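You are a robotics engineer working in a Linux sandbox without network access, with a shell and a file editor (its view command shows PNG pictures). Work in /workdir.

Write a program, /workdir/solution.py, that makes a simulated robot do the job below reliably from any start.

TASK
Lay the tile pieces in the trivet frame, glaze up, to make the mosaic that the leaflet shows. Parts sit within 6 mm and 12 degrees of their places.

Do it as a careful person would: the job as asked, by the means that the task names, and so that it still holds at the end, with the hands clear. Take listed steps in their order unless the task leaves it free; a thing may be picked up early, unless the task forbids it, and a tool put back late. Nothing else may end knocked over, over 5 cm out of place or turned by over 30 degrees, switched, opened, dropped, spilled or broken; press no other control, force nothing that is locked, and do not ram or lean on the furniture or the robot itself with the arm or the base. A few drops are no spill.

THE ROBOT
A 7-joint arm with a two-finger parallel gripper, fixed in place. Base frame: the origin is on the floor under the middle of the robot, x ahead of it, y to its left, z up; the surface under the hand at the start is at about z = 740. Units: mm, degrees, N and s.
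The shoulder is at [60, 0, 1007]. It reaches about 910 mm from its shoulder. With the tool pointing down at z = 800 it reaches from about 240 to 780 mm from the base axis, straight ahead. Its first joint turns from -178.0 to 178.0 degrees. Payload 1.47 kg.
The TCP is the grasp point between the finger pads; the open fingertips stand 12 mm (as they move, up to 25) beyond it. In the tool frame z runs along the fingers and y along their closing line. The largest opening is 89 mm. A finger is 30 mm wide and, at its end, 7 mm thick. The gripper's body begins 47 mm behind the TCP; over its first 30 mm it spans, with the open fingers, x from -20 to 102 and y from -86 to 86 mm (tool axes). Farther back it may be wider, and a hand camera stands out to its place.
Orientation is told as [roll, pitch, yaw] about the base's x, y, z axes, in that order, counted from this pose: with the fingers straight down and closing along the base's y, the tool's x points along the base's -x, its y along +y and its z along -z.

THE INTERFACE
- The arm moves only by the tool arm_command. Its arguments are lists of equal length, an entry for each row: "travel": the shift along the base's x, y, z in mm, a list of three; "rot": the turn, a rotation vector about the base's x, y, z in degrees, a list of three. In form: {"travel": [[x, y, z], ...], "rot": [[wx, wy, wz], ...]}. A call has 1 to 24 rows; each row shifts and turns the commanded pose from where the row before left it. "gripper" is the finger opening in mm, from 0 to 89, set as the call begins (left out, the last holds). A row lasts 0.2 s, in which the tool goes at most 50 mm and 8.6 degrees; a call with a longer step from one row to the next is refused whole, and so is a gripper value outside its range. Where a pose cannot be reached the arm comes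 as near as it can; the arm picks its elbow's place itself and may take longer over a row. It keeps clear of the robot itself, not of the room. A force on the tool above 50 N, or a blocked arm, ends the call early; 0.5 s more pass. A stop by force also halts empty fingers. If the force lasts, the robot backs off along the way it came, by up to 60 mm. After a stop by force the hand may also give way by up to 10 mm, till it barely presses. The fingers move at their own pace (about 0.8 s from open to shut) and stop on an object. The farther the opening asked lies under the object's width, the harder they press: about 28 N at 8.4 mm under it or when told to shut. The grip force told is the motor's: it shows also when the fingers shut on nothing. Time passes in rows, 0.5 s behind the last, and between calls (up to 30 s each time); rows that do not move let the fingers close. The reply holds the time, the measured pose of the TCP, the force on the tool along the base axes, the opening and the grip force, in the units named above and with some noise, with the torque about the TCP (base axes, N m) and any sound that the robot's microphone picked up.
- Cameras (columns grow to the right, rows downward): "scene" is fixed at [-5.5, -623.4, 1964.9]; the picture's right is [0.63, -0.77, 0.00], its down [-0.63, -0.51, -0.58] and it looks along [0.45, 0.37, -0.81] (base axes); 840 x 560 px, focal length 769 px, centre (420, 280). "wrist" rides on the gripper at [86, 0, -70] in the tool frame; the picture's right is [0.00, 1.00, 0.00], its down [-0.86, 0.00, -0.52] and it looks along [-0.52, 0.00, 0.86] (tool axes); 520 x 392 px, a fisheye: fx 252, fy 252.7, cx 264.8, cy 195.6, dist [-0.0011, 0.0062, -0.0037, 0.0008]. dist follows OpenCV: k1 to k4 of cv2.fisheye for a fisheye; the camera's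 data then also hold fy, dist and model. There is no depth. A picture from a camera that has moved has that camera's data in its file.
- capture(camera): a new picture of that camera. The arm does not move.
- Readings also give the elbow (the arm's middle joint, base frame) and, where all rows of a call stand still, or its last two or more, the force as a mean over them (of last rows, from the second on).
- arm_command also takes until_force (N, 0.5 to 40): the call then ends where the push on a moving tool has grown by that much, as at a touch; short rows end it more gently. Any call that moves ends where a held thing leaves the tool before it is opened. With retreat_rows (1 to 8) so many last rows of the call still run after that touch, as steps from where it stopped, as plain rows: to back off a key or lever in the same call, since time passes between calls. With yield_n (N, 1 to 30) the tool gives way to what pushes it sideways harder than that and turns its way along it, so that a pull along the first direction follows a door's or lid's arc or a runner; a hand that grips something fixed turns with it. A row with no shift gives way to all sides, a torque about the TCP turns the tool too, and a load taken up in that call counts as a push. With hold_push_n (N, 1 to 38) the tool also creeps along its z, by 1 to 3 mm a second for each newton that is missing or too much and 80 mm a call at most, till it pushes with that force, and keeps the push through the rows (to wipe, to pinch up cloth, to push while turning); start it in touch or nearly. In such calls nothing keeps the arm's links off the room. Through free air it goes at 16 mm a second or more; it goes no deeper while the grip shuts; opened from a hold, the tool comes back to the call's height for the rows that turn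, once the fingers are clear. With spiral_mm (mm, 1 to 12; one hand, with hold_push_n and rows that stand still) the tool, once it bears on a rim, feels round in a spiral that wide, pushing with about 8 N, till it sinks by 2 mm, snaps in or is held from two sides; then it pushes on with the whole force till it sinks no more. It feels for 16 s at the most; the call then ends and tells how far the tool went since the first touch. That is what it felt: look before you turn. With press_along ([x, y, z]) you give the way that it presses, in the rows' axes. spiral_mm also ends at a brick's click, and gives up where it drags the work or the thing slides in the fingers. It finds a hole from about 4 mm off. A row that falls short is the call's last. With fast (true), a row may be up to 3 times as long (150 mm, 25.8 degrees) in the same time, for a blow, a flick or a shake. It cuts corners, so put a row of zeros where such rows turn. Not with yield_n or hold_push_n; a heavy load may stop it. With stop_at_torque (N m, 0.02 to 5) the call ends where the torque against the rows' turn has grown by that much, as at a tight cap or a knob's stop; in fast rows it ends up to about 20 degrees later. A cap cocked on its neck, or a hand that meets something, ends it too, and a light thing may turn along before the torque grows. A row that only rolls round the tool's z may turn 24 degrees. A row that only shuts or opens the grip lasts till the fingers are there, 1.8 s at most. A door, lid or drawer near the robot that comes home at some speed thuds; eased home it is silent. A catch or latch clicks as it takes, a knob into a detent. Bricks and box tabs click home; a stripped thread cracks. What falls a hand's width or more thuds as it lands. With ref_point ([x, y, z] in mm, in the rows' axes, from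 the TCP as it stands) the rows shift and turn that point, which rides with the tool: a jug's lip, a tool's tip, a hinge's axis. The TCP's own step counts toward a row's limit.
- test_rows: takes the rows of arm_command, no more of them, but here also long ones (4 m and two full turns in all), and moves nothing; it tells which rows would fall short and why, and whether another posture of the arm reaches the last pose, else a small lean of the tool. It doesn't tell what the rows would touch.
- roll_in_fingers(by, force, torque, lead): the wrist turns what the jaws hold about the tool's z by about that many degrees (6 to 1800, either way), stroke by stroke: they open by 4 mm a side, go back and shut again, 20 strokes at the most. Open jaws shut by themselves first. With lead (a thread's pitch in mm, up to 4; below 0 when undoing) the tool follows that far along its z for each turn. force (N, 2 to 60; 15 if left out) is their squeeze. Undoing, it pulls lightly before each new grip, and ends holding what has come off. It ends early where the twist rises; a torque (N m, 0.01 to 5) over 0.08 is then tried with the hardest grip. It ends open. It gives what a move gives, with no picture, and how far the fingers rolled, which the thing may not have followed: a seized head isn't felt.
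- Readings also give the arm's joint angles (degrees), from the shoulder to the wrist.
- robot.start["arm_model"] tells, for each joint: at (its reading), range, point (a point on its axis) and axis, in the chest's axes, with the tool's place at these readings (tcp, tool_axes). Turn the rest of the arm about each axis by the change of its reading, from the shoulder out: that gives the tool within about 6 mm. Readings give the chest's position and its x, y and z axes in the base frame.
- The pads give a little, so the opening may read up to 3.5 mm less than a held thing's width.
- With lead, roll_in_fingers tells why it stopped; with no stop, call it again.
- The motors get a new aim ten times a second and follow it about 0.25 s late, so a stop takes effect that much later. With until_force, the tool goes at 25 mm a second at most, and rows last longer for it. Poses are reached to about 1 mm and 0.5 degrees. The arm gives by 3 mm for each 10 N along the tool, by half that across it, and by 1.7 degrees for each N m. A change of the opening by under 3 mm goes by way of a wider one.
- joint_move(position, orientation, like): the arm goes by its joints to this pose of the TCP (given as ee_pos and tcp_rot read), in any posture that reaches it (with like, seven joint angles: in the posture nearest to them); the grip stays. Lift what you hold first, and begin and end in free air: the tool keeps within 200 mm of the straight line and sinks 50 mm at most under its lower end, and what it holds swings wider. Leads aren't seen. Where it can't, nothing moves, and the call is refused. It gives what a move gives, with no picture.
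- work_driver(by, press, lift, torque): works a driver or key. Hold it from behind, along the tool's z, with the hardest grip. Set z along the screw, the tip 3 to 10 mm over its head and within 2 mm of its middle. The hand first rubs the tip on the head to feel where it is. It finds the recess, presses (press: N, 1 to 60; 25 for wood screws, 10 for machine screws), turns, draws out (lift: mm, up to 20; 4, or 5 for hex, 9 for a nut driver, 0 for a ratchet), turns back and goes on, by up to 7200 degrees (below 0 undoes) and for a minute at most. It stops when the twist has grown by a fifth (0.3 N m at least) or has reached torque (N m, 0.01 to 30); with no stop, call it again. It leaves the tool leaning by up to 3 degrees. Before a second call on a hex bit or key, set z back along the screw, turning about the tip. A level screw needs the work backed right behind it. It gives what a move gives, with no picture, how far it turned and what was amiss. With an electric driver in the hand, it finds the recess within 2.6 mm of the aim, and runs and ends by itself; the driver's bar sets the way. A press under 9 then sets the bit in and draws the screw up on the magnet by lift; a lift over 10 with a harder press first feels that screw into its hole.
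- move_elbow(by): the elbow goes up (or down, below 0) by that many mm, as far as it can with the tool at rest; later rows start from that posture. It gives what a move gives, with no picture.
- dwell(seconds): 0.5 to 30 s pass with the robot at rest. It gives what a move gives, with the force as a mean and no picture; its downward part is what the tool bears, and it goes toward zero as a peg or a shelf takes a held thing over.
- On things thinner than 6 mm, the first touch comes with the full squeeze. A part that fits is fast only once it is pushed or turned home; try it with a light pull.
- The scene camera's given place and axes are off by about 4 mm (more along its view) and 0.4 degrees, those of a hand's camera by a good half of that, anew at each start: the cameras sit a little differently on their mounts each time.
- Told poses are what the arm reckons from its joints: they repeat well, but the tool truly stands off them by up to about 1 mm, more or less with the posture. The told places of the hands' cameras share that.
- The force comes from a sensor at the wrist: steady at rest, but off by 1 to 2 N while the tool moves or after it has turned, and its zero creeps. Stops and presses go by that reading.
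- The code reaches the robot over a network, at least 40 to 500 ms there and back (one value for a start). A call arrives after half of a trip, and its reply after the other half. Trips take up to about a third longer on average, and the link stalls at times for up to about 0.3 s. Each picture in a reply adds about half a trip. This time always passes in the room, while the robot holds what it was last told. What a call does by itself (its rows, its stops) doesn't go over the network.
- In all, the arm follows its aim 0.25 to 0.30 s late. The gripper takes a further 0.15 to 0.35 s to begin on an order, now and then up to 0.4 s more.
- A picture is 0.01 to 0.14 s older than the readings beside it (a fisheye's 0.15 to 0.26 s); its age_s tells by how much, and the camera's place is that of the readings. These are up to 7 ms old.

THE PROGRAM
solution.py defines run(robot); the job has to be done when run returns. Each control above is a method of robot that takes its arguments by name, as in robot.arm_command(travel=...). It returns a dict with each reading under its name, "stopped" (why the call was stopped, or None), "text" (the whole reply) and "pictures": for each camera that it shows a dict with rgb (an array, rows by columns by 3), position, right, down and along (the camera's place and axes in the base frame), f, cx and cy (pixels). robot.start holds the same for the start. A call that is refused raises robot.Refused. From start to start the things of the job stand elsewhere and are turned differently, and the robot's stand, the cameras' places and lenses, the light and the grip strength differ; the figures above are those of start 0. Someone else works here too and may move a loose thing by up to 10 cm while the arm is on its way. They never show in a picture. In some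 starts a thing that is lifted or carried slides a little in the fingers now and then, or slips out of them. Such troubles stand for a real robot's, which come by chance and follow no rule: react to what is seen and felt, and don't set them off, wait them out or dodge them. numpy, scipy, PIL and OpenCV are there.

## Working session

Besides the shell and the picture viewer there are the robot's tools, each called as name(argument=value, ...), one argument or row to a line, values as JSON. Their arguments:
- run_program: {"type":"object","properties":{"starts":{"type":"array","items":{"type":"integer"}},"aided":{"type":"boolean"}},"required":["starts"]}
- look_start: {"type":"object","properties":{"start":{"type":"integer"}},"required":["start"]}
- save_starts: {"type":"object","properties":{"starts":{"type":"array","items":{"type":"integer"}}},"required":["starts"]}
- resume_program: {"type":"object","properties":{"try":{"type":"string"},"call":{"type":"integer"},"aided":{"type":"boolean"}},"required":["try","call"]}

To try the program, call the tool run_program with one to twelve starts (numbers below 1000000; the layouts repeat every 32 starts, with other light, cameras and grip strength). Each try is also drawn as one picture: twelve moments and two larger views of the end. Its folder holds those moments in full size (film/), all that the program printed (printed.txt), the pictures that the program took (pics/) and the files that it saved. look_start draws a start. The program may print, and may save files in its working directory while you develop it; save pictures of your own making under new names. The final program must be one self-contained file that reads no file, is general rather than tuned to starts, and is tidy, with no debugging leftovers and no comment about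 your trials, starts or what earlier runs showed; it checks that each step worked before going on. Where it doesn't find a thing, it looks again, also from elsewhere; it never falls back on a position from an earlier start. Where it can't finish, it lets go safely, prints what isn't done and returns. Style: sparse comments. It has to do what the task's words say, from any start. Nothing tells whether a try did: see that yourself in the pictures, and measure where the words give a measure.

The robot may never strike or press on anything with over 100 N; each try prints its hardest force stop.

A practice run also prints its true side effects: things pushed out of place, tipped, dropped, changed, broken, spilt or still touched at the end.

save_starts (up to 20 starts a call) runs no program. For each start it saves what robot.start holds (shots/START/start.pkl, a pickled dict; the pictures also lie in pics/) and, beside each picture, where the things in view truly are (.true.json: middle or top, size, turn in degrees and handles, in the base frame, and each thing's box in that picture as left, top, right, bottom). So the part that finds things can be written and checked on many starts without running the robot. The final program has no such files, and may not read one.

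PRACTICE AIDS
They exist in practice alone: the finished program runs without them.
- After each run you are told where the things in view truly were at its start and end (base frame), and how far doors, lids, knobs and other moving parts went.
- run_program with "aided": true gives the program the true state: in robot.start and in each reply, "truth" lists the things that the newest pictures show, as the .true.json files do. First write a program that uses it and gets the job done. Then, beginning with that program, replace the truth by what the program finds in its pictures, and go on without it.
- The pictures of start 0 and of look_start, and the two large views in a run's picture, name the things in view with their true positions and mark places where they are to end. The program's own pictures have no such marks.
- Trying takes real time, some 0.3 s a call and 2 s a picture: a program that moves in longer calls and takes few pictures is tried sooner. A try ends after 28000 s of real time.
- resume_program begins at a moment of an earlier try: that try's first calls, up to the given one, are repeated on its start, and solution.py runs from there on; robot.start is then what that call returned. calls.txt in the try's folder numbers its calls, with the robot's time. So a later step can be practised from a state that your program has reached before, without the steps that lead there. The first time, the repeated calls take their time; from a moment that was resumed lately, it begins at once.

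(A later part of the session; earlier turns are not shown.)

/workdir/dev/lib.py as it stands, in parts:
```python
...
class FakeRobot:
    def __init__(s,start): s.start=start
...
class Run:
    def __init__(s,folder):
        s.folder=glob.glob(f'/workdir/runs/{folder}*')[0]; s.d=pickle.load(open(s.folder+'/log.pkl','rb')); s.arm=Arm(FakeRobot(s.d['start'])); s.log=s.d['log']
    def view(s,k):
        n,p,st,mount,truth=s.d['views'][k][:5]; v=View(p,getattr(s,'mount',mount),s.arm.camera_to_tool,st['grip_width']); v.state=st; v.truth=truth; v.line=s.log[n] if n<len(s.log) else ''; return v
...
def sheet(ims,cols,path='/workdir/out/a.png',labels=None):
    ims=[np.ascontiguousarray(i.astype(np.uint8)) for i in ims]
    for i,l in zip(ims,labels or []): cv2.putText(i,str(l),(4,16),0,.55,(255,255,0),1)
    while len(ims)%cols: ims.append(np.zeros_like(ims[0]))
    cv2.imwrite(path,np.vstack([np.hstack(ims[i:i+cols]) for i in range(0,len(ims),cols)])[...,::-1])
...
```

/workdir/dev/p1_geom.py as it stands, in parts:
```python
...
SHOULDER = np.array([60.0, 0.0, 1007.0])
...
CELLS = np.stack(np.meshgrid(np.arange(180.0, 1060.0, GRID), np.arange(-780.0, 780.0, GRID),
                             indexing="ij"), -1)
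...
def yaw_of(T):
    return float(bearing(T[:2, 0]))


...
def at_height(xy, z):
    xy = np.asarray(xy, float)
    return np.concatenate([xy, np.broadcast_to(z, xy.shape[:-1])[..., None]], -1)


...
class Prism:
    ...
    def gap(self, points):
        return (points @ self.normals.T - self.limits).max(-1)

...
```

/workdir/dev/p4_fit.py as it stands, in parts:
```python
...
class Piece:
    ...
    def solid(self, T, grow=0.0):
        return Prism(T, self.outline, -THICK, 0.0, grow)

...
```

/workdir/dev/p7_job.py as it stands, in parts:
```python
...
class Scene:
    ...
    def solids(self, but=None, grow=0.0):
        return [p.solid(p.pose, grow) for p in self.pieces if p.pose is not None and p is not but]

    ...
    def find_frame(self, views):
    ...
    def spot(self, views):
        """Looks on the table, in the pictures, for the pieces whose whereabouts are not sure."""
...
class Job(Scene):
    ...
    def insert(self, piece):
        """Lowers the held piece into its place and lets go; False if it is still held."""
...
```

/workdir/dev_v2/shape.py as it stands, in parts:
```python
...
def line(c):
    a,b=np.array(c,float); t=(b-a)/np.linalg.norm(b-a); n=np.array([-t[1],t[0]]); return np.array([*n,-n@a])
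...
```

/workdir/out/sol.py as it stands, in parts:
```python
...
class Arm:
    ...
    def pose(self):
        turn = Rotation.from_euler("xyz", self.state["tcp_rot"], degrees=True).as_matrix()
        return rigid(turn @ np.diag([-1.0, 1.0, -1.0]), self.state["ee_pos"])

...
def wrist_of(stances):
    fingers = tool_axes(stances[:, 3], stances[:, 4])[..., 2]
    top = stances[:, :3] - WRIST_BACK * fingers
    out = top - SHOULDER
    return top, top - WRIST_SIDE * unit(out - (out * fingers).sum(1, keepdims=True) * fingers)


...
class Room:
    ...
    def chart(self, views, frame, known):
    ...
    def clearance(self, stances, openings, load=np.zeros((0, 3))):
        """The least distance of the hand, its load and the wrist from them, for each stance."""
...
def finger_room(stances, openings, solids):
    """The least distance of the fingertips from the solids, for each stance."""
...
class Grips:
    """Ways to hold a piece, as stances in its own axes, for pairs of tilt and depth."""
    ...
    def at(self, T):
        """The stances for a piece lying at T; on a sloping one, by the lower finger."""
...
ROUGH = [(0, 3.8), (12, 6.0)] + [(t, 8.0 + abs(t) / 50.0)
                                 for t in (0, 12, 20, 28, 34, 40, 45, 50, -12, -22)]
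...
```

```bash
cd /workdir; grep -v '#view\|  frame\|there\|  grip\|  over\|gaps' runs/010_start13/log.txt | cut -c1-170 | awk '!seen[$0]++' | head -150
```

```text
touch 739.94 [0.40 -0.50 0.20]
calib 0.77 [628.65 63.49 739.94] -92.43
missing []
large green piece 46.20
  hover [646.11 -356.04 770.01 -141.32 0.00] 36.57 True 1.44 fit 1.00 True [0.42 0.46]
  held 0.91 0.77 [-0.69 0.66 -0.48] [-0.02 0.53 -0.19] slope 0.50
  held 1.00 0.84 [0.83 -0.10 -0.84] [-0.01 -3.20 -0.30] slope 3.23
  down [0.00 -0.25] 0.00 lift 0.50  [0.38 0.44 0.59] 0.03 [0.10 -0.20 1.90]
  seat large green piece 0.92 drift [-0.30 0.09] 0.25 free 0.06 1.41 off 0.49
small yellow piece 81.30
  hover [707.33 -100.82 770.41 -135.83 0.00] 29.97 True 0.60 fit 0.97 True [0.02 0.42]
  TROUBLE stopped in row 6: the held thing left the tool; the commanded pose is now the measured one
small yellow piece 99.50
  examine 7 [[1.00 710.01 -105.06 750.61 1.17]]
small yellow piece 103.80
  hover [708.65 -108.57 768.69 -23.54 0.00] 49.05 True 3.00 fit 1.00 True [0.61 0.16]
  held 1.00 0.85 [-0.44 -0.66 -0.23] [0.05 0.21 -0.10] slope 0.32
  held 1.00 0.88 [0.56 0.05 0.20] [0.02 1.68 0.62] slope 1.65
  down [0.25 -0.25] 0.00 lift 1.10  [0.18 -0.67 1.34] -0.20 [0.00 -0.10 -0.20]
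  seat small yellow piece 1.00 drift [0.25 -0.30] -1.24 free 0.10 1.10 off 1.39
small red piece 132.80
  hover [580.34 225.01 770.25 109.35 0.00] 33.07 True 0.12 fit 1.00 True [0.33 0.12]
  held 1.00 0.86 [-0.12 0.12 0.01] [0.00 0.76 -0.14] slope 0.68
  held 1.00 0.87 [-0.01 -0.04 0.02] [0.00 0.60 0.45] slope 0.69
  down [-0.25 -0.25] 0.00 lift 0.50  [-1.25 -0.94 0.36] -0.09 [0.20 -0.50 0.40]
  seat small red piece 0.89 drift [0.76 -0.77] -0.27 free 0.06 0.94 off 0.97
small white piece 162.00
  hover [766.79 -32.89 769.39 -51.89 0.00] 43.37 True 0.00 fit 1.00 True [1.43 0.13]
  held 1.00 0.89 [-0.80 -0.45 0.08] [-0.01 0.79 0.20] slope 0.83
  held 1.00 0.89 [0.42 0.04 0.04] [0.00 0.55 0.20] slope 0.45
  down [-0.25 -0.25] 0.00 lift 4.90  [0.74 0.60 5.86] 0.37 [-0.30 0.40 -0.30]
  seat small white piece 1.00 drift [-0.35 1.28] -0.34 free 0.05 0.86 off 1.72
small blue piece 189.70
  hover [483.44 220.91 766.86 56.75 0.00] 60.07 True 0.00 fit 1.00 True [0.22 0.34]
  held 0.97 0.84 [-0.43 -1.12 0.02] [-0.01 0.47 -0.17] slope 0.38
  held 0.97 0.82 [0.07 0.14 0.10] [-0.01 1.22 0.10] slope 1.03
  down [-0.50 -0.25] 0.00 lift 0.90  [0.29 0.57 0.53] 0.01 [-0.10 0.00 0.20]
  seat small blue piece 1.00 drift [-0.94 0.52] -0.23 free 0.01 0.37 off 1.49
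large white piece 217.00
  hover [372.83 -55.25 768.30 -56.77 -5.00] 52.48 True 2.08 fit 1.00 True [0.48 0.12]
  held 0.97 0.87 [-0.00 -0.21 0.19] [-0.02 0.73 0.04] slope 1.01
  held 0.88 0.78 [0.22 0.04 0.06] [0.01 0.08 0.20] slope 0.36
  down [-0.25 0.25] 0.00 lift 5.90  [-0.10 -0.06 5.88] -0.04 [0.60 -0.20 0.00]
  seat large white piece 1.00 drift [-0.72 0.37] 0.26 free 0.00 0.18 off 1.17
small teal piece 242.70
  TROUBLE it is out of reach
  examine 7 [[1.00 853.65 325.88 750.03 0.11]]
small teal piece 247.90
  examine 7 [[1.00 853.66 325.95 749.75 0.65]]
small teal piece 252.30
  examine 6 [[1.00 853.74 325.89 750.29 0.46]]
small teal piece 256.80
  examine 7 [[1.00 853.40 326.25 750.06 0.42]]
small teal piece 261.30
  examine 6 [[1.00 853.49 326.24 750.79 1.42]]
small teal piece 265.10
  examine 6 [[1.00 853.50 326.51 749.72 0.55]]
small teal piece 269.50
  examine 6 [[1.00 853.77 326.03 750.65 1.15]]
small teal piece 273.90
  examine 7 [[1.00 853.58 326.08 750.07 0.57]]
small teal piece 278.30
  examine 8 [[1.00 853.81 325.84 750.79 1.81]]
small teal piece 282.80
  examine 9 [[1.00 853.72 325.93 750.46 1.88]]
small teal piece 287.20
  examine 8 [[1.00 853.44 325.91 750.95 2.91]]
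small teal piece 291.70
  examine 8 [[1.00 853.47 326.05 751.17 2.25]]
large yellow piece 295.90
  hover [746.76 342.17 766.28 40.97 15.00] 62.30 True 0.96 fit 1.00 True [0.26 0.14]
  held 1.00 0.88 [-0.54 -0.30 -0.44] [0.03 0.71 -0.20] slope 0.61
  held 1.00 0.90 [0.08 -0.07 0.23] [0.01 0.51 -0.02] slope 0.87
  down [-0.25 0.25] 0.00 lift 7.50  [-0.93 0.48 7.27] 0.08 [-0.50 -0.10 -0.40]
  seat large yellow piece 1.00 drift [0.06 0.37] 0.91 free 0.02 0.62 off 1.18
large teal piece 320.80
  hover [458.98 -27.90 767.46 -15.37 0.00] 56.84 True 0.00 fit 1.00 True [0.89 0.10]
  held 0.94 0.83 [-0.32 0.17 -0.20] [0.05 0.09 -0.11] slope 0.22
  held 0.79 0.67 [0.46 0.05 0.49] [-0.04 0.36 0.13] slope 0.46
  down [-0.25 -0.25] 0.00 lift 4.90  [0.03 0.71 4.90] -0.18 [-0.30 0.20 -0.50]
  seat large teal piece 1.00 drift [-0.05 0.40] 0.17 free 0.01 0.37 off 0.30
large red piece 346.50
  hover [690.31 217.93 769.22 -56.87 0.00] 44.88 True 0.24 fit 1.00 True [1.01 0.10]
  held 1.00 0.89 [-0.62 -0.10 -0.08] [0.01 1.31 -0.25] slope 1.33
  held 0.94 0.82 [0.18 0.12 -0.11] [0.03 0.03 -0.43] slope 0.09
  down [0.25 0.25] 0.00 lift 0.50  [0.89 1.21 0.59] -0.06 [0.40 -0.10 -0.10]
  seat large red piece 1.00 drift [-1.60 1.19] 0.22 free 0.02 0.40 off 2.02
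large orange piece 372.60
  hover [350.30 369.21 769.48 102.62 0.00] 42.49 True 0.00 fit 1.00 True [1.02 0.06]
  held 1.00 0.91 [0.01 -0.99 0.12] [-0.01 0.06 0.77] slope 0.05
  held 0.91 0.78 [0.11 -0.01 0.41] [-0.05 0.35 -0.08] slope 0.24
  down [-0.25 0.50] 0.00 lift 5.30  [-0.36 -0.07 5.41] 0.15 [0.20 -0.30 -0.20]
  seat large orange piece 1.00 drift [0.31 -0.07] -0.06 free 0.03 0.73 off 0.43
small orange piece 401.10
  hover [503.74 375.30 770.26 -74.28 0.00] 32.98 True 0.72 fit 1.00 True [0.61 0.12]
  held 0.94 0.83 [0.25 0.03 0.16] [-0.02 0.50 0.35] slope 0.55
  held 0.84 0.74 [0.29 0.04 -0.11] [-0.01 0.28 -0.08] slope 0.29
  down [0.00 0.50] 0.00 lift 4.90  [-0.26 -0.51 4.98] -0.01 [0.60 -0.30 -0.20]
  seat small orange piece 0.98 drift [-0.22 0.23] 1.82 free 0.08 0.95 off 1.64
large blue piece 428.30
  hover [742.62 -202.04 770.05 70.66 0.00] 36.02 True 1.68 fit 1.00 True [0.51 0.01]
  held 0.94 0.85 [-0.27 -0.36 -0.11] [0.01 0.31 0.11] slope 0.25
  held 1.00 0.86 [-0.13 -0.10 -0.17] [0.00 0.75 0.04] slope 1.06
  down [0.25 0.50] 0.00 lift 5.10  [-0.66 0.14 4.66] 0.17 [0.10 -0.30 -0.60]
  seat large blue piece 0.98 drift [-0.39 -0.12] 0.85 free 0.01 0.42 off 1.21
small green piece 455.40
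  hover [499.74 73.54 769.21 17.25 0.00] 44.92 True 0.12 fit 0.97 True [0.90 0.03]
  held 0.89 0.78 [-1.19 0.32 -0.25] [0.02 0.11 0.12] slope 0.20
  held 0.96 0.82 [0.22 0.11 -0.08] [0.02 0.85 -0.04] slope 1.05
  down [0.00 0.50] 0.00 lift 4.70  [-0.36 -0.54 4.88] 0.20 [0.40 0.70 -0.70]
  seat small green piece 0.98 drift [-0.26 1.29] 1.04 free 0.02 0.44 off 2.24
  seat large green piece 0.94 drift [-0.30 0.11] -0.37 free 0.02 0.75 off 0.29
  seat small yellow piece 1.00 drift [-0.05 -0.27] 0.27 free 0.01 0.30 off 1.27
  seat small red piece 0.91 drift [0.58 0.29] 0.69 free 0.01 0.89 off 1.44
  seat small white piece 1.00 drift [-0.03 -0.07] -0.28 free 0.01 0.94 off 1.87
  seat small blue piece 1.00 drift [-0.04 -0.12] 0.01 free 0.00 0.27 off 1.47
  seat large white piece 1.00 drift [-0.05 -0.21] 0.25 free 0.02 0.74 off 1.25
  seat large yellow piece 1.00 drift [-0.22 -0.10] -0.37 free 0.01 0.68 off 0.75
  seat large teal piece 1.00 drift [0.21 0.08] 0.01 free 0.01 0.44 off 0.34
  seat large red piece 1.00 drift [0.19 -0.04] -0.14 free 0.00 0.15 off 1.83
  seat large orange piece 0.97 drift [-0.08 0.14] 0.11 free -0.00 -0.02 off 0.45
  seat small orange piece 0.98 drift [0.05 -0.13] -0.87 free 0.01 0.53 off 1.12
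  seat large blue piece 0.91 drift [-0.66 -0.22] 0.28 free 0.06 1.55 off 1.26
  seat small green piece 0.68 drift [1.46 0.24] 2.82 free 0.19 -0.11 off 4.15
small green piece 486.60
  seat small green piece 0.82 drift [-0.10 -0.22] -0.12 free 0.03 5.08 off 2.17
  seat large green piece 0.94 drift [-0.01 0.02] 0.04 free 0.01 0.91 off 0.27
  seat small yellow piece 1.00 drift [-0.03 -0.04] -0.03 free 0.01 0.32 off 1.27
  seat small red piece 0.93 drift [-0.05 -0.02] -0.17 free 0.02 0.73 off 1.33
  seat small white piece 1.00 drift [0.03 0.03] 0.09 free 0.02 0.99 off 1.81
  seat small blue piece 1.00 drift [-0.02 -0.01] 0.05 free -0.00 0.39 off 1.45
  seat large white piece 1.00 drift [-0.04 -0.03] -0.11 free 0.01 0.91 off 1.21
  seat large yellow piece 1.00 drift [-0.02 -0.04] -0.02 free 0.02 0.80 off 0.69
  seat large teal piece 1.00 drift [0.02 -0.03] -0.01 free 0.01 0.46 off 0.33
  seat large red piece 1.00 drift [-0.05 -0.08] 0.08 free 0.01 0.21 off 1.81
  seat large orange piece 1.00 drift [-0.03 -0.04] -0.00 free 0.00 -0.01 off 0.39
  seat small orange piece 0.94 drift [-0.04 0.03] 0.17 free 0.01 0.74 off 1.21
  seat large blue piece 0.94 drift [0.02 -0.05] 0.07 free 0.00 2.68 off 1.24
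  seat small green piece 0.71 drift [0.43 0.30] 2.42 free 0.11 -0.23 off 3.50
small green piece 497.30
  seat small green piece 0.82 drift [-0.01 -0.12] 0.01 free 0.06 1.09 off 2.14
  seat large green piece 0.94 drift [-0.06 -0.03] -0.08 free 0.02 0.77 off 0.26
  seat small yellow piece 1.00 drift [-0.05 -0.02] -0.02 free 0.01 0.31 off 1.25
  seat small red piece 0.98 drift [0.01 -0.02] 0.12 free -0.00 0.83 off 1.40
  seat small white piece 1.00 drift [-0.03 -0.03] -0.11 free 0.02 0.94 off 1.88
  seat small blue piece 0.98 drift [-0.02 -0.00] -0.01 free 0.01 0.49 off 1.47
  seat large white piece 1.00 drift [-0.01 -0.03] -0.00 free 0.02 0.79 off 1.20
  seat large yellow piece 1.00 drift [0.00 -0.03] 0.07 free 0.02 0.76 off 0.71
  seat large teal piece 0.97 drift [-0.00 -0.03] -0.06 free 0.02 0.50 off 0.27
  seat large red piece 1.00 drift [-0.01 0.01] 0.06 free 0.00 0.17 off 1.85
```

```bash
cd /workdir && grep -v '#view\|  frame\|there\|  grip\|  over\|gaps' runs/010_start9/log.txt | cut -c1-190 | head -190
```

```text
touch 739.04 [-0.10 0.20 0.30]
calib 0.77 [642.23 50.95 739.04] -89.00
missing []
large green piece 44.90
  hover [534.27 -183.57 769.11 -105.61 0.00] 36.57 True 1.44 fit 0.97 True [0.12 0.37]
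  held 0.91 0.81 [-0.32 0.41 -0.21] [-0.03 0.60 0.47] slope 0.57
  held 1.00 0.89 [-0.12 0.05 -0.25] [-0.03 0.27 -0.41] slope 0.56
  down [0.00 -0.25] 0.00 lift 0.50  [-0.58 -0.43 0.31] -0.15 [0.00 -0.30 0.30]
  seat large green piece 0.91 drift [-0.83 -0.70] -0.79 free 0.02 0.44 off 1.34
small yellow piece 76.20
  hover [597.09 -268.62 769.51 -36.56 0.00] 29.97 True 0.60 fit 1.00 True [0.13 0.04]
  held 0.93 0.73 [0.20 0.16 -0.20] [-0.01 0.65 -0.85] slope 0.69
  held 1.00 0.79 [-0.06 0.06 -0.18] [-0.01 0.10 0.45] slope 0.23
  down [0.00 -0.25] 0.00 lift 6.10  [-0.23 0.49 6.36] 0.08 [-0.10 0.10 -0.20]
  seat small yellow piece 1.00 drift [0.70 -0.79] -0.59 free 0.02 0.42 off 1.78
TRIAL slide large green piece [0 -6 0 0]
  slide large green piece [-5.49 -0.93] 0.80 [705.94 86.81 787.67 -7.09 8.00] 32.14 True [0.36 -0.31 -0.27 -0.33 0.30] [0.20 -0.10 0.50]
  slid [-6.14 -1.51 3.73 0.57 0.20]
  seat large green piece 0.98 drift [0.41 -1.72] -0.43 free 0.05 0.67 off 7.62
TRIAL slide large green piece [0 -5 0 7]
  slide large green piece [2.37 0.70] 7.41 [698.74 85.44 787.25 -7.12 8.00] 32.28 True [0.36 0.16 -0.05 -0.17 0.20] [0.00 -0.20 1.10]
  slid [2.56 2.96 3.85 7.52 0.00]
  seat large green piece 1.00 drift [-0.24 1.74] -4.83 free 0.04 0.55 off 4.70
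TRIAL slide large green piece [0 0 0 0]
  slide large green piece [3.50 -0.04] -2.17 [702.85 86.41 787.42 -7.08 8.00] 33.19 True [-0.65 -0.01 -0.12 -0.20 -0.10] [0.00 0.20 0.50]
  slid [2.65 0.49 3.58 -2.13 -0.00]
  seat large green piece 1.00 drift [-0.16 -1.16] 1.00 free 0.03 0.48 off 1.76
TRIAL slide small yellow piece [2 -6 0 -5]
  slide small yellow piece [-4.70 -1.15] -4.51 [682.37 138.31 787.59 86.54 8.00] 26.30 True [-0.77 -0.21 -0.09 -0.06 0.10] [0.10 0.30 0.40]
  slid [-5.27 -1.41 3.61 -4.34 0.10]
  seat small yellow piece 1.00 drift [-0.01 -0.11] 3.19 free 0.01 0.44 off 6.62
TRIAL slide small yellow piece [0 0 0 0]
  slide small yellow piece [5.93 1.29] 2.04 [677.57 137.17 787.92 86.53 8.00] 25.68 True [1.03 0.33 -0.42 -0.10 0.00] [-0.20 -0.40 0.30]
  slid [5.73 1.93 3.38 1.87 -0.20]
  seat small yellow piece 1.00 drift [-0.16 0.25] -0.68 free 0.03 1.08 off 0.63
  hover [639.00 -91.70 769.35 -52.28 0.00] 33.07 True 0.12 fit 1.00 True [0.35 0.17]
  held 1.00 0.84 [-0.09 -0.05 -0.00] [0.02 0.98 0.01] slope 0.93
TRIAL dropped small red piece
  seat small red piece 0.48 drift [-1.16 -0.29] 3.99 free 0.48 6.03 off 4.36
  examine 10 [[0.98 696.79 -21.46 763.33 11.21]]
small red piece 214.80
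  slide small red piece [0.63 2.90] -1.66 [697.17 -10.02 789.76 88.07 8.00] 0.00 True [0.53 -0.38 -0.46 0.13 0.10] [0.30 0.10 0.60]
  slid [0.83 2.62 3.34 -1.51 -0.10]
  seat small red piece 0.52 drift [1.29 1.37] 2.04 free 0.35 6.15 off 1.77
  examine 7 [[0.91 698.54 -20.46 763.89 8.88]]
small red piece 233.70
  slide small red piece [-0.60 1.85] -1.54 [698.90 -9.01 790.35 88.16 8.00] 0.00 True [1.10 -0.89 -0.95 -0.12 -0.10] [0.20 0.10 0.60]
  slid [-0.00 0.81 2.35 -1.25 -0.30]
  seat small red piece 0.52 drift [1.19 0.87] 2.09 free 0.34 6.25 off 1.95
  examine 7 [[0.89 698.55 -20.54 763.34 9.00]]
small red piece 251.20
  slide small red piece [-0.93 1.87] -1.43 [698.91 -9.10 789.79 88.16 8.00] 0.00 True [0.79 0.30 -0.49 -0.26 -0.20] [-0.20 0.20 0.60]
  slid [0.29 1.20 3.91 -1.39 0.10]
  seat small red piece 0.57 drift [1.05 1.46] 2.04 free 0.28 6.09 off 2.10
  examine 7 [[0.91 698.85 -20.39 763.62 8.91]]
small red piece 268.40
  slide small red piece [-1.14 1.86] -1.45 [696.24 -9.24 790.02 103.17 8.00] 0.00 True [0.56 -0.46 -0.52 0.14 0.10] [-0.10 0.10 0.10]
  slid [-1.44 0.74 3.08 -1.36 -0.30]
  seat small red piece 0.50 drift [1.27 0.16] 1.71 free 0.45 5.82 off 1.81
  examine 10 [[0.95 697.26 -19.59 763.42 9.88]]
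small red piece 285.80
  hover [699.63 -17.34 782.73 116.36 0.00] 33.07 False 0.12 fit 1.00 True [0.87 0.09]
  held 1.00 0.85 [0.47 -0.50 -0.39] [-0.07 -0.27 0.14] slope 9.63
  aside 510.00 -285.00 None [0.30 0.10 0.10]
small red piece 308.20
  hover [509.43 -287.87 769.35 -32.26 0.00] 33.07 True 0.12 fit 1.00 True [1.28 0.39]
  TROUBLE it slipped out
small red piece 319.40
  examine 7 [[1.00 513.56 -289.57 749.50 2.92]]
small red piece 323.20
  hover [516.93 -289.01 769.24 -64.17 0.00] 34.85 True 4.12 fit 1.00 True [0.07 0.33]
  held 0.95 0.82 [-0.11 0.36 -0.03] [-0.00 0.59 -0.20] slope 0.49
  held 1.00 0.87 [0.22 -0.04 -2.13] [-0.01 -6.74 -0.81] slope 6.44
  down [-0.25 -0.25] 0.00 lift 0.50  [0.01 0.10 -0.13] -0.14 [0.20 0.30 -0.10]
  seat small red piece 0.91 drift [-0.71 0.44] 0.44 free 0.01 0.45 off 0.24
  hover [461.19 -158.81 768.49 65.22 0.00] 43.37 True 0.00 fit 1.00 True [0.61 0.11]
  held 1.00 0.87 [-0.14 0.02 -0.11] [0.01 0.49 0.24] slope 0.57
TRIAL dropped small white piece
  seat small white piece 0.55 drift [1.84 -1.26] -2.31 free 0.46 5.73 off 3.51
  examine 5 [[1.00 688.86 12.81 763.40 7.67]]
small white piece 370.00
  slide small white piece [-1.87 1.57] 1.58 [699.86 16.00 789.74 16.17 8.00] 0.00 True [-0.06 0.70 -0.24 0.13 -0.10] [-0.10 0.20 0.40]
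  slid [-1.26 1.50 3.86 1.61 -0.20]
  seat small white piece 1.00 drift [1.96 0.04] -1.61 free 0.00 0.14 off 2.08
  hover [702.85 354.02 769.44 -31.46 10.00] 31.51 True 4.92 fit 1.00 True [0.42 0.11]
  held 0.97 0.85 [-0.42 0.25 0.07] [0.01 0.36 0.39] slope 0.37
TRIAL dropped small blue piece
  seat small blue piece 0.47 drift [6.33 -4.33] 8.21 free 0.13 5.91 off 11.68
  examine 5 [[0.80 684.09 47.53 768.67 22.18] [0.67 679.99 47.75 763.32 6.29]]
small blue piece 411.30
  slide small blue piece [2.20 -6.21] -12.72 [681.98 36.28 795.22 -100.64 8.00] 0.00 True [-0.48 0.02 -1.42 0.06 0.00] [0.40 -0.10 0.20]
  slid [-0.28 -6.38 1.98 -12.54 -0.20]
  seat small blue piece 0.53 drift [-5.66 -7.83] 8.87 free 0.19 9.93 off 14.17
  examine 3 [[1.00 685.53 45.80 767.37 20.49]]
small blue piece 433.70
  slide small blue piece [0.90 -4.48] -10.73 [683.38 34.55 793.93 -100.81 8.00] 0.00 True [0.42 0.35 -0.53 -0.00 0.10] [-0.10 -0.40 0.40]
  slid [-1.08 -3.65 3.37 -10.80 -0.10]
  update large green piece 0.88 [-1.09 1.80] 1.86
  seat small blue piece 0.57 drift [-6.08 -4.96] 7.94 free 0.18 10.00 off 11.90
  examine 3 [[1.00 686.80 46.00 767.42 20.01]]
small blue piece 452.00
  slide small blue piece [-0.39 -4.64] -10.08 [681.82 35.69 794.02 -115.80 8.00] 0.00 True [0.18 0.41 -0.72 -0.14 0.00] [-0.20 -0.20 0.80]
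  slid [-2.52 -3.99 2.98 -9.91 0.00]
  seat small blue piece 0.58 drift [-5.17 -4.05] 5.22 free 0.08 4.36 off 9.68
  examine 5 [[0.99 687.77 45.30 767.01 19.97]]
small blue piece 470.50
  slide small blue piece [-1.10 -4.16] -8.79 [682.78 34.99 793.47 -115.87 8.00] 0.00 True [-0.08 0.21 -0.37 -0.01 0.00] [-0.30 0.00 0.30]
  slid [-2.78 -1.79 3.83 -8.78 0.10]
  seat small blue piece 0.57 drift [-5.22 -5.01] 4.51 free 0.09 4.90 off 9.34
  examine 5 [[1.00 687.38 45.07 766.50 19.54]]
small blue piece 489.40
  hover [681.91 44.54 777.73 -81.46 0.00] 60.07 False 0.00 fit 0.90 True [0.57 0.35]
  held 0.77 0.68 [0.36 -0.42 -0.01] [0.00 0.47 0.39] slope 19.78
  aside 375.00 195.00 None [0.00 0.10 -0.80]
small blue piece 511.90
  hover [379.03 190.29 765.96 32.39 0.00] 60.07 True 0.00 fit 1.00 True [4.20 3.51]
  held 0.97 0.84 [0.38 -0.66 0.13] [-0.01 1.30 -0.20] slope 1.40
  held 0.97 0.86 [0.73 -0.42 0.21] [0.01 1.71 0.37] slope 1.80
  down [0.00 -0.25] 0.00 lift 1.10  [0.87 0.23 1.83] -0.10 [0.20 -0.20 -0.60]
  update large green piece 1.00 [-1.17 -1.76] -3.39
  seat small blue piece 0.97 drift [-0.81 0.98] -0.72 free 0.02 0.60 off 1.35
  hover [718.51 -110.37 768.50 -61.92 0.00] 43.23 True 1.44 fit 1.00 True [0.71 0.05]
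  held 0.97 0.82 [0.52 0.29 -0.33] [0.02 0.41 -0.88] slope 0.37
TRIAL dropped large white piece
  seat large white piece 0.41 drift [-2.57 2.17] 6.73 free 0.10 1.65 off 50.73
  examine 9 [[1.00 705.74 71.71 770.73 0.40]]
large white piece 556.10
  hover [700.86 82.67 790.50 -57.31 0.00] 43.23 True 1.44 fit 1.00 True [0.65 0.04]
  held 0.73 0.65 [0.45 0.13 -1.15] [1.35 -5.08 0.72] slope 5.27
  held 0.85 0.70 [-0.90 0.17 -0.27] [-0.03 6.89 -0.50] slope 6.88
  down [-0.25 0.00] -0.50 lift 4.10  [0.40 -0.90 3.61] 0.16 [-0.10 0.20 0.60]
  update small yellow piece 1.00 [-0.64 0.44] 0.54
  seat large white piece 1.00 drift [1.26 -0.54] 0.80 free 0.01 0.46 off 1.23
  hover [770.24 34.91 768.69 -29.16 10.00] 41.54 True 0.84 fit 1.00 True [0.45 0.29]
  held 0.94 0.80 [0.20 0.37 -0.09] [-0.03 0.56 -0.03] slope 0.58
TRIAL dropped small teal piece
  seat small teal piece 0.41 drift [-5.67 1.61] -14.89 free 0.10 3.47 off 42.27
  examine 1 []
small teal piece 598.50
  seat small teal piece 0.44 drift [-7.33 1.83] -18.70 free 0.10 3.55 off 46.17
  examine 1 []
  examine 1 []
  examine 1 []
  examine 1 []
  TROUBLE it is not in sight
small teal piece 656.10
  seat small teal piece 0.36 drift [-8.35 2.01] -15.83 free 0.09 4.53 off 45.87
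  examine 1 []
  examine 1 []
  examine 1 []
  examine 1 []
  TROUBLE it is not in sight
small teal piece 714.90
  update small red piece 1.00 [1.33 0.34] 0.62
  seat small teal piece 0.47 drift [-7.25 3.54] -12.36 free 0.10 8.26 off 43.56
  examine 1 []
  examine 1 []
  examine 1 []
  TROUBLE it is not in sight
small teal piece 768.30
  seat small teal piece 0.47 drift [-7.64 2.78] -13.54 free 0.00 2.50 off 44.48
  examine 1 []
small teal piece 792.10
  hover [630.71 157.03 768.68 9.25 0.00] 41.54 True 0.24 fit 0.33 False [5.24 6.23]
small teal piece 794.70
  examine 1 []
  examine 1 []
  examine 1 []
  TROUBLE it is not in sight
  hover [451.51 245.06 768.48 53.52 0.00] 43.41 True 0.60 fit 0.97 True [1.13 0.04]
  held 0.97 0.87 [0.45 0.77 -0.10] [0.01 0.34 -0.08] slope 0.40
TRIAL dropped large yellow piece
  update small red piece 1.00 [-1.16 -0.36] -0.63
  seat large yellow piece 0.47 drift [1.57 -7.58] 8.54 free 0.03 1.26 off 19.42
  examine 7 [[1.00 647.67 18.14 768.15 12.31]]
large yellow piece 866.50
  slide large yellow piece [-15.97 0.36] -3.19 [639.82 9.80 795.08 -133.23 8.00] 0.00 True [-0.02 -0.30 -0.88 -0.14 -0.50] [0.20 0.00 0.60]
  slid [-16.92 1.20 3.22 -3.18 -0.40]
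  update small white piece 1.00 [-0.12 1.02] -0.88
  seat large yellow piece 1.00 drift [1.14 3.41] -1.03 free 0.01 0.51 off 2.97
  seat large green piece 1.00 drift [0.05 -0.03] 0.19 free 0.01 0.61 off 2.97
  seat small yellow piece 1.00 drift [0.12 -0.33] -0.09 free 0.00 0.12 off 0.19
  seat small red piece 0.98 drift [0.15 -0.02] -0.04 free -0.01 0.58 off 0.26
  seat small white piece 1.00 drift [-0.16 0.01] -0.03 free 0.00 0.30 off 2.67
  seat small blue piece 0.92 drift [0.33 0.31] 0.23 free 0.02 0.71 off 1.27
  seat large white piece 1.00 drift [0.02 -0.08] -0.01 free 0.01 0.36 off 1.29
  seat large yellow piece 1.00 drift [-0.08 0.17] -0.12 free 0.00 0.22 off 3.15
  seat large green piece 1.00 drift [0.00 0.00] -0.06 free 0.01 0.41 off 2.99
  seat small yellow piece 1.00 drift [-0.01 0.06] 0.05 free 0.00 -0.14 off 0.18
  seat small red piece 0.98 drift [0.02 0.03] -0.23 free 0.00 1.11 off 0.21
```

```bash
cd /workdir && cat >> dev/lib.py <<'E'
def rebuild(r,n=7):
    """Job with the room and pieces as after the survey of a logged run"""
    G=Job.__init__.__globals__; G['log']=lambda *a:None
    job=Job(FakeRobot(r.d['start'])); views=[r.view(k) for k in range(n)]
    job.find_frame(views); job.spot(views)
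    job.room.chart(views, job.frame, [job.frame.solid(5.0)] + job.solids(grow=4.0))
    return job
E
cat > /tmp/a.py <<'E'
import sys; sys.path.insert(0,'/workdir/dev')
from lib import *
np.set_printoptions(precision=1,suppress=True,linewidth=200)
r=Run('010_start13'); job=rebuild(r); p=job.pieces[6]; print(p.pose[:3,3],yaw_of(p.pose))
g=Grips(p,ROUGH,True); s=g.at(p.pose)
span=np.linalg.norm(wrist_of(s)[1]-SHOULDER,axis=1); cl=job.room.clearance(s,g.opening); fr=finger_room(s,g.opening,job.solids(p))
for k in np.argsort(span)[:14]: print(s[k],'span %.0f clear %.0f room %.0f flaw %.1f w %.0f'%(span[k],cl[k],fr[k],g.flaw[k],g.width[k]))
im=np.full(CELLS.shape[:2]+(3,),90,np.uint8); im[job.room.bare]=200; im[job.room.levels[0]==0]=(0,0,255); im[job.room.levels[1]==0]=(255,0,0)
im[job.room.leaflet.gap(at_height(CELLS,745.))<0]=(0,255,0)
im=cv2.resize(im[::-1,::-1],(520,392),interpolation=cv2.INTER_NEAREST)
r9=Run('010_start9'); ks=[k for k in range(len(r9)) if 'small teal' in r9.view(k).line and 'seat' in r9.view(k).line or ('frame' in r9.view(k).line and r9.view(k).state['time']>590 and r9.view(k).state['time']<604)]
print(ks,[t for t in r9.view(ks[0]).truth if t['tilt']])
kt=[k for k in range(len(r)) if r.view(k).line.startswith('  examine')][2]
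kg=[k for k in range(len(r)) if 470<r.view(k).state['time']<492]; print(kg)
sheet([im,r.view(1).rgb,r.view(kt).rgb]+[r9.view(k).rgb for k in ks[:3]]+[r.view(k).rgb for k in kg[-3:]],3)
E
python /tmp/a.py
```

```text
[855.9 327.6 750. ] -99.21758153812412
[828.8 324.8 767.6  20.8  50. ] span 612 clear -13 room 44 flaw 17.1 w 47
[827.1 326.7 767.7  10.8  50. ] span 614 clear -7 room 39 flaw 14.8 w 46
[832.9 323.  767.4  30.8  50. ] span 616 clear -21 room 50 flaw 19.1 w 50
[830.  325.3 768.3  20.8  45. ] span 619 clear -14 room 44 flaw 17.1 w 47
[828.4 327.  768.4  10.8  45. ] span 620 clear -9 room 39 flaw 14.8 w 46
[834.  323.6 768.1  30.8  45. ] span 623 clear -22 room 50 flaw 19.1 w 50
[831.3 325.8 768.8  20.8  40. ] span 628 clear -15 room 44 flaw 17.1 w 47
[829.8 327.2 769.   10.8  40. ] span 630 clear -10 room 39 flaw 14.8 w 46
[835.2 324.4 768.6  30.8  40. ] span 632 clear -23 room 50 flaw 19.1 w 50
[847.9 327.2 768.1   5.8  50. ] span 635 clear -23 room 50 flaw 14.1 w 40
[847.9 327.2 768.1   0.8  50. ] span 638 clear -21 room 50 flaw 12.4 w 40
[837.9 328.2 768.   -9.2  50. ] span 640 clear -8 room 38 flaw 3.2 w 42
[837.9 328.2 768.   -9.4  50. ] span 641 clear -8 room 38 flaw 3.2 w 42
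[849.3 327.3 768.9   5.8  45. ] span 642 clear -25 room 50 flaw 14.1 w 40
[89, 90, 91, 92] [{'name': 'small tile piece', 'centre': [629.0, 168.0, 761.0], 'size': [42.0, 60.0, 10.0], 'yaw': 4.0, 'tilt': 90, 'foot_top_z': [740.0, 782.0]}]
[99, 100, 101, 102, 103, 104, 105]
```

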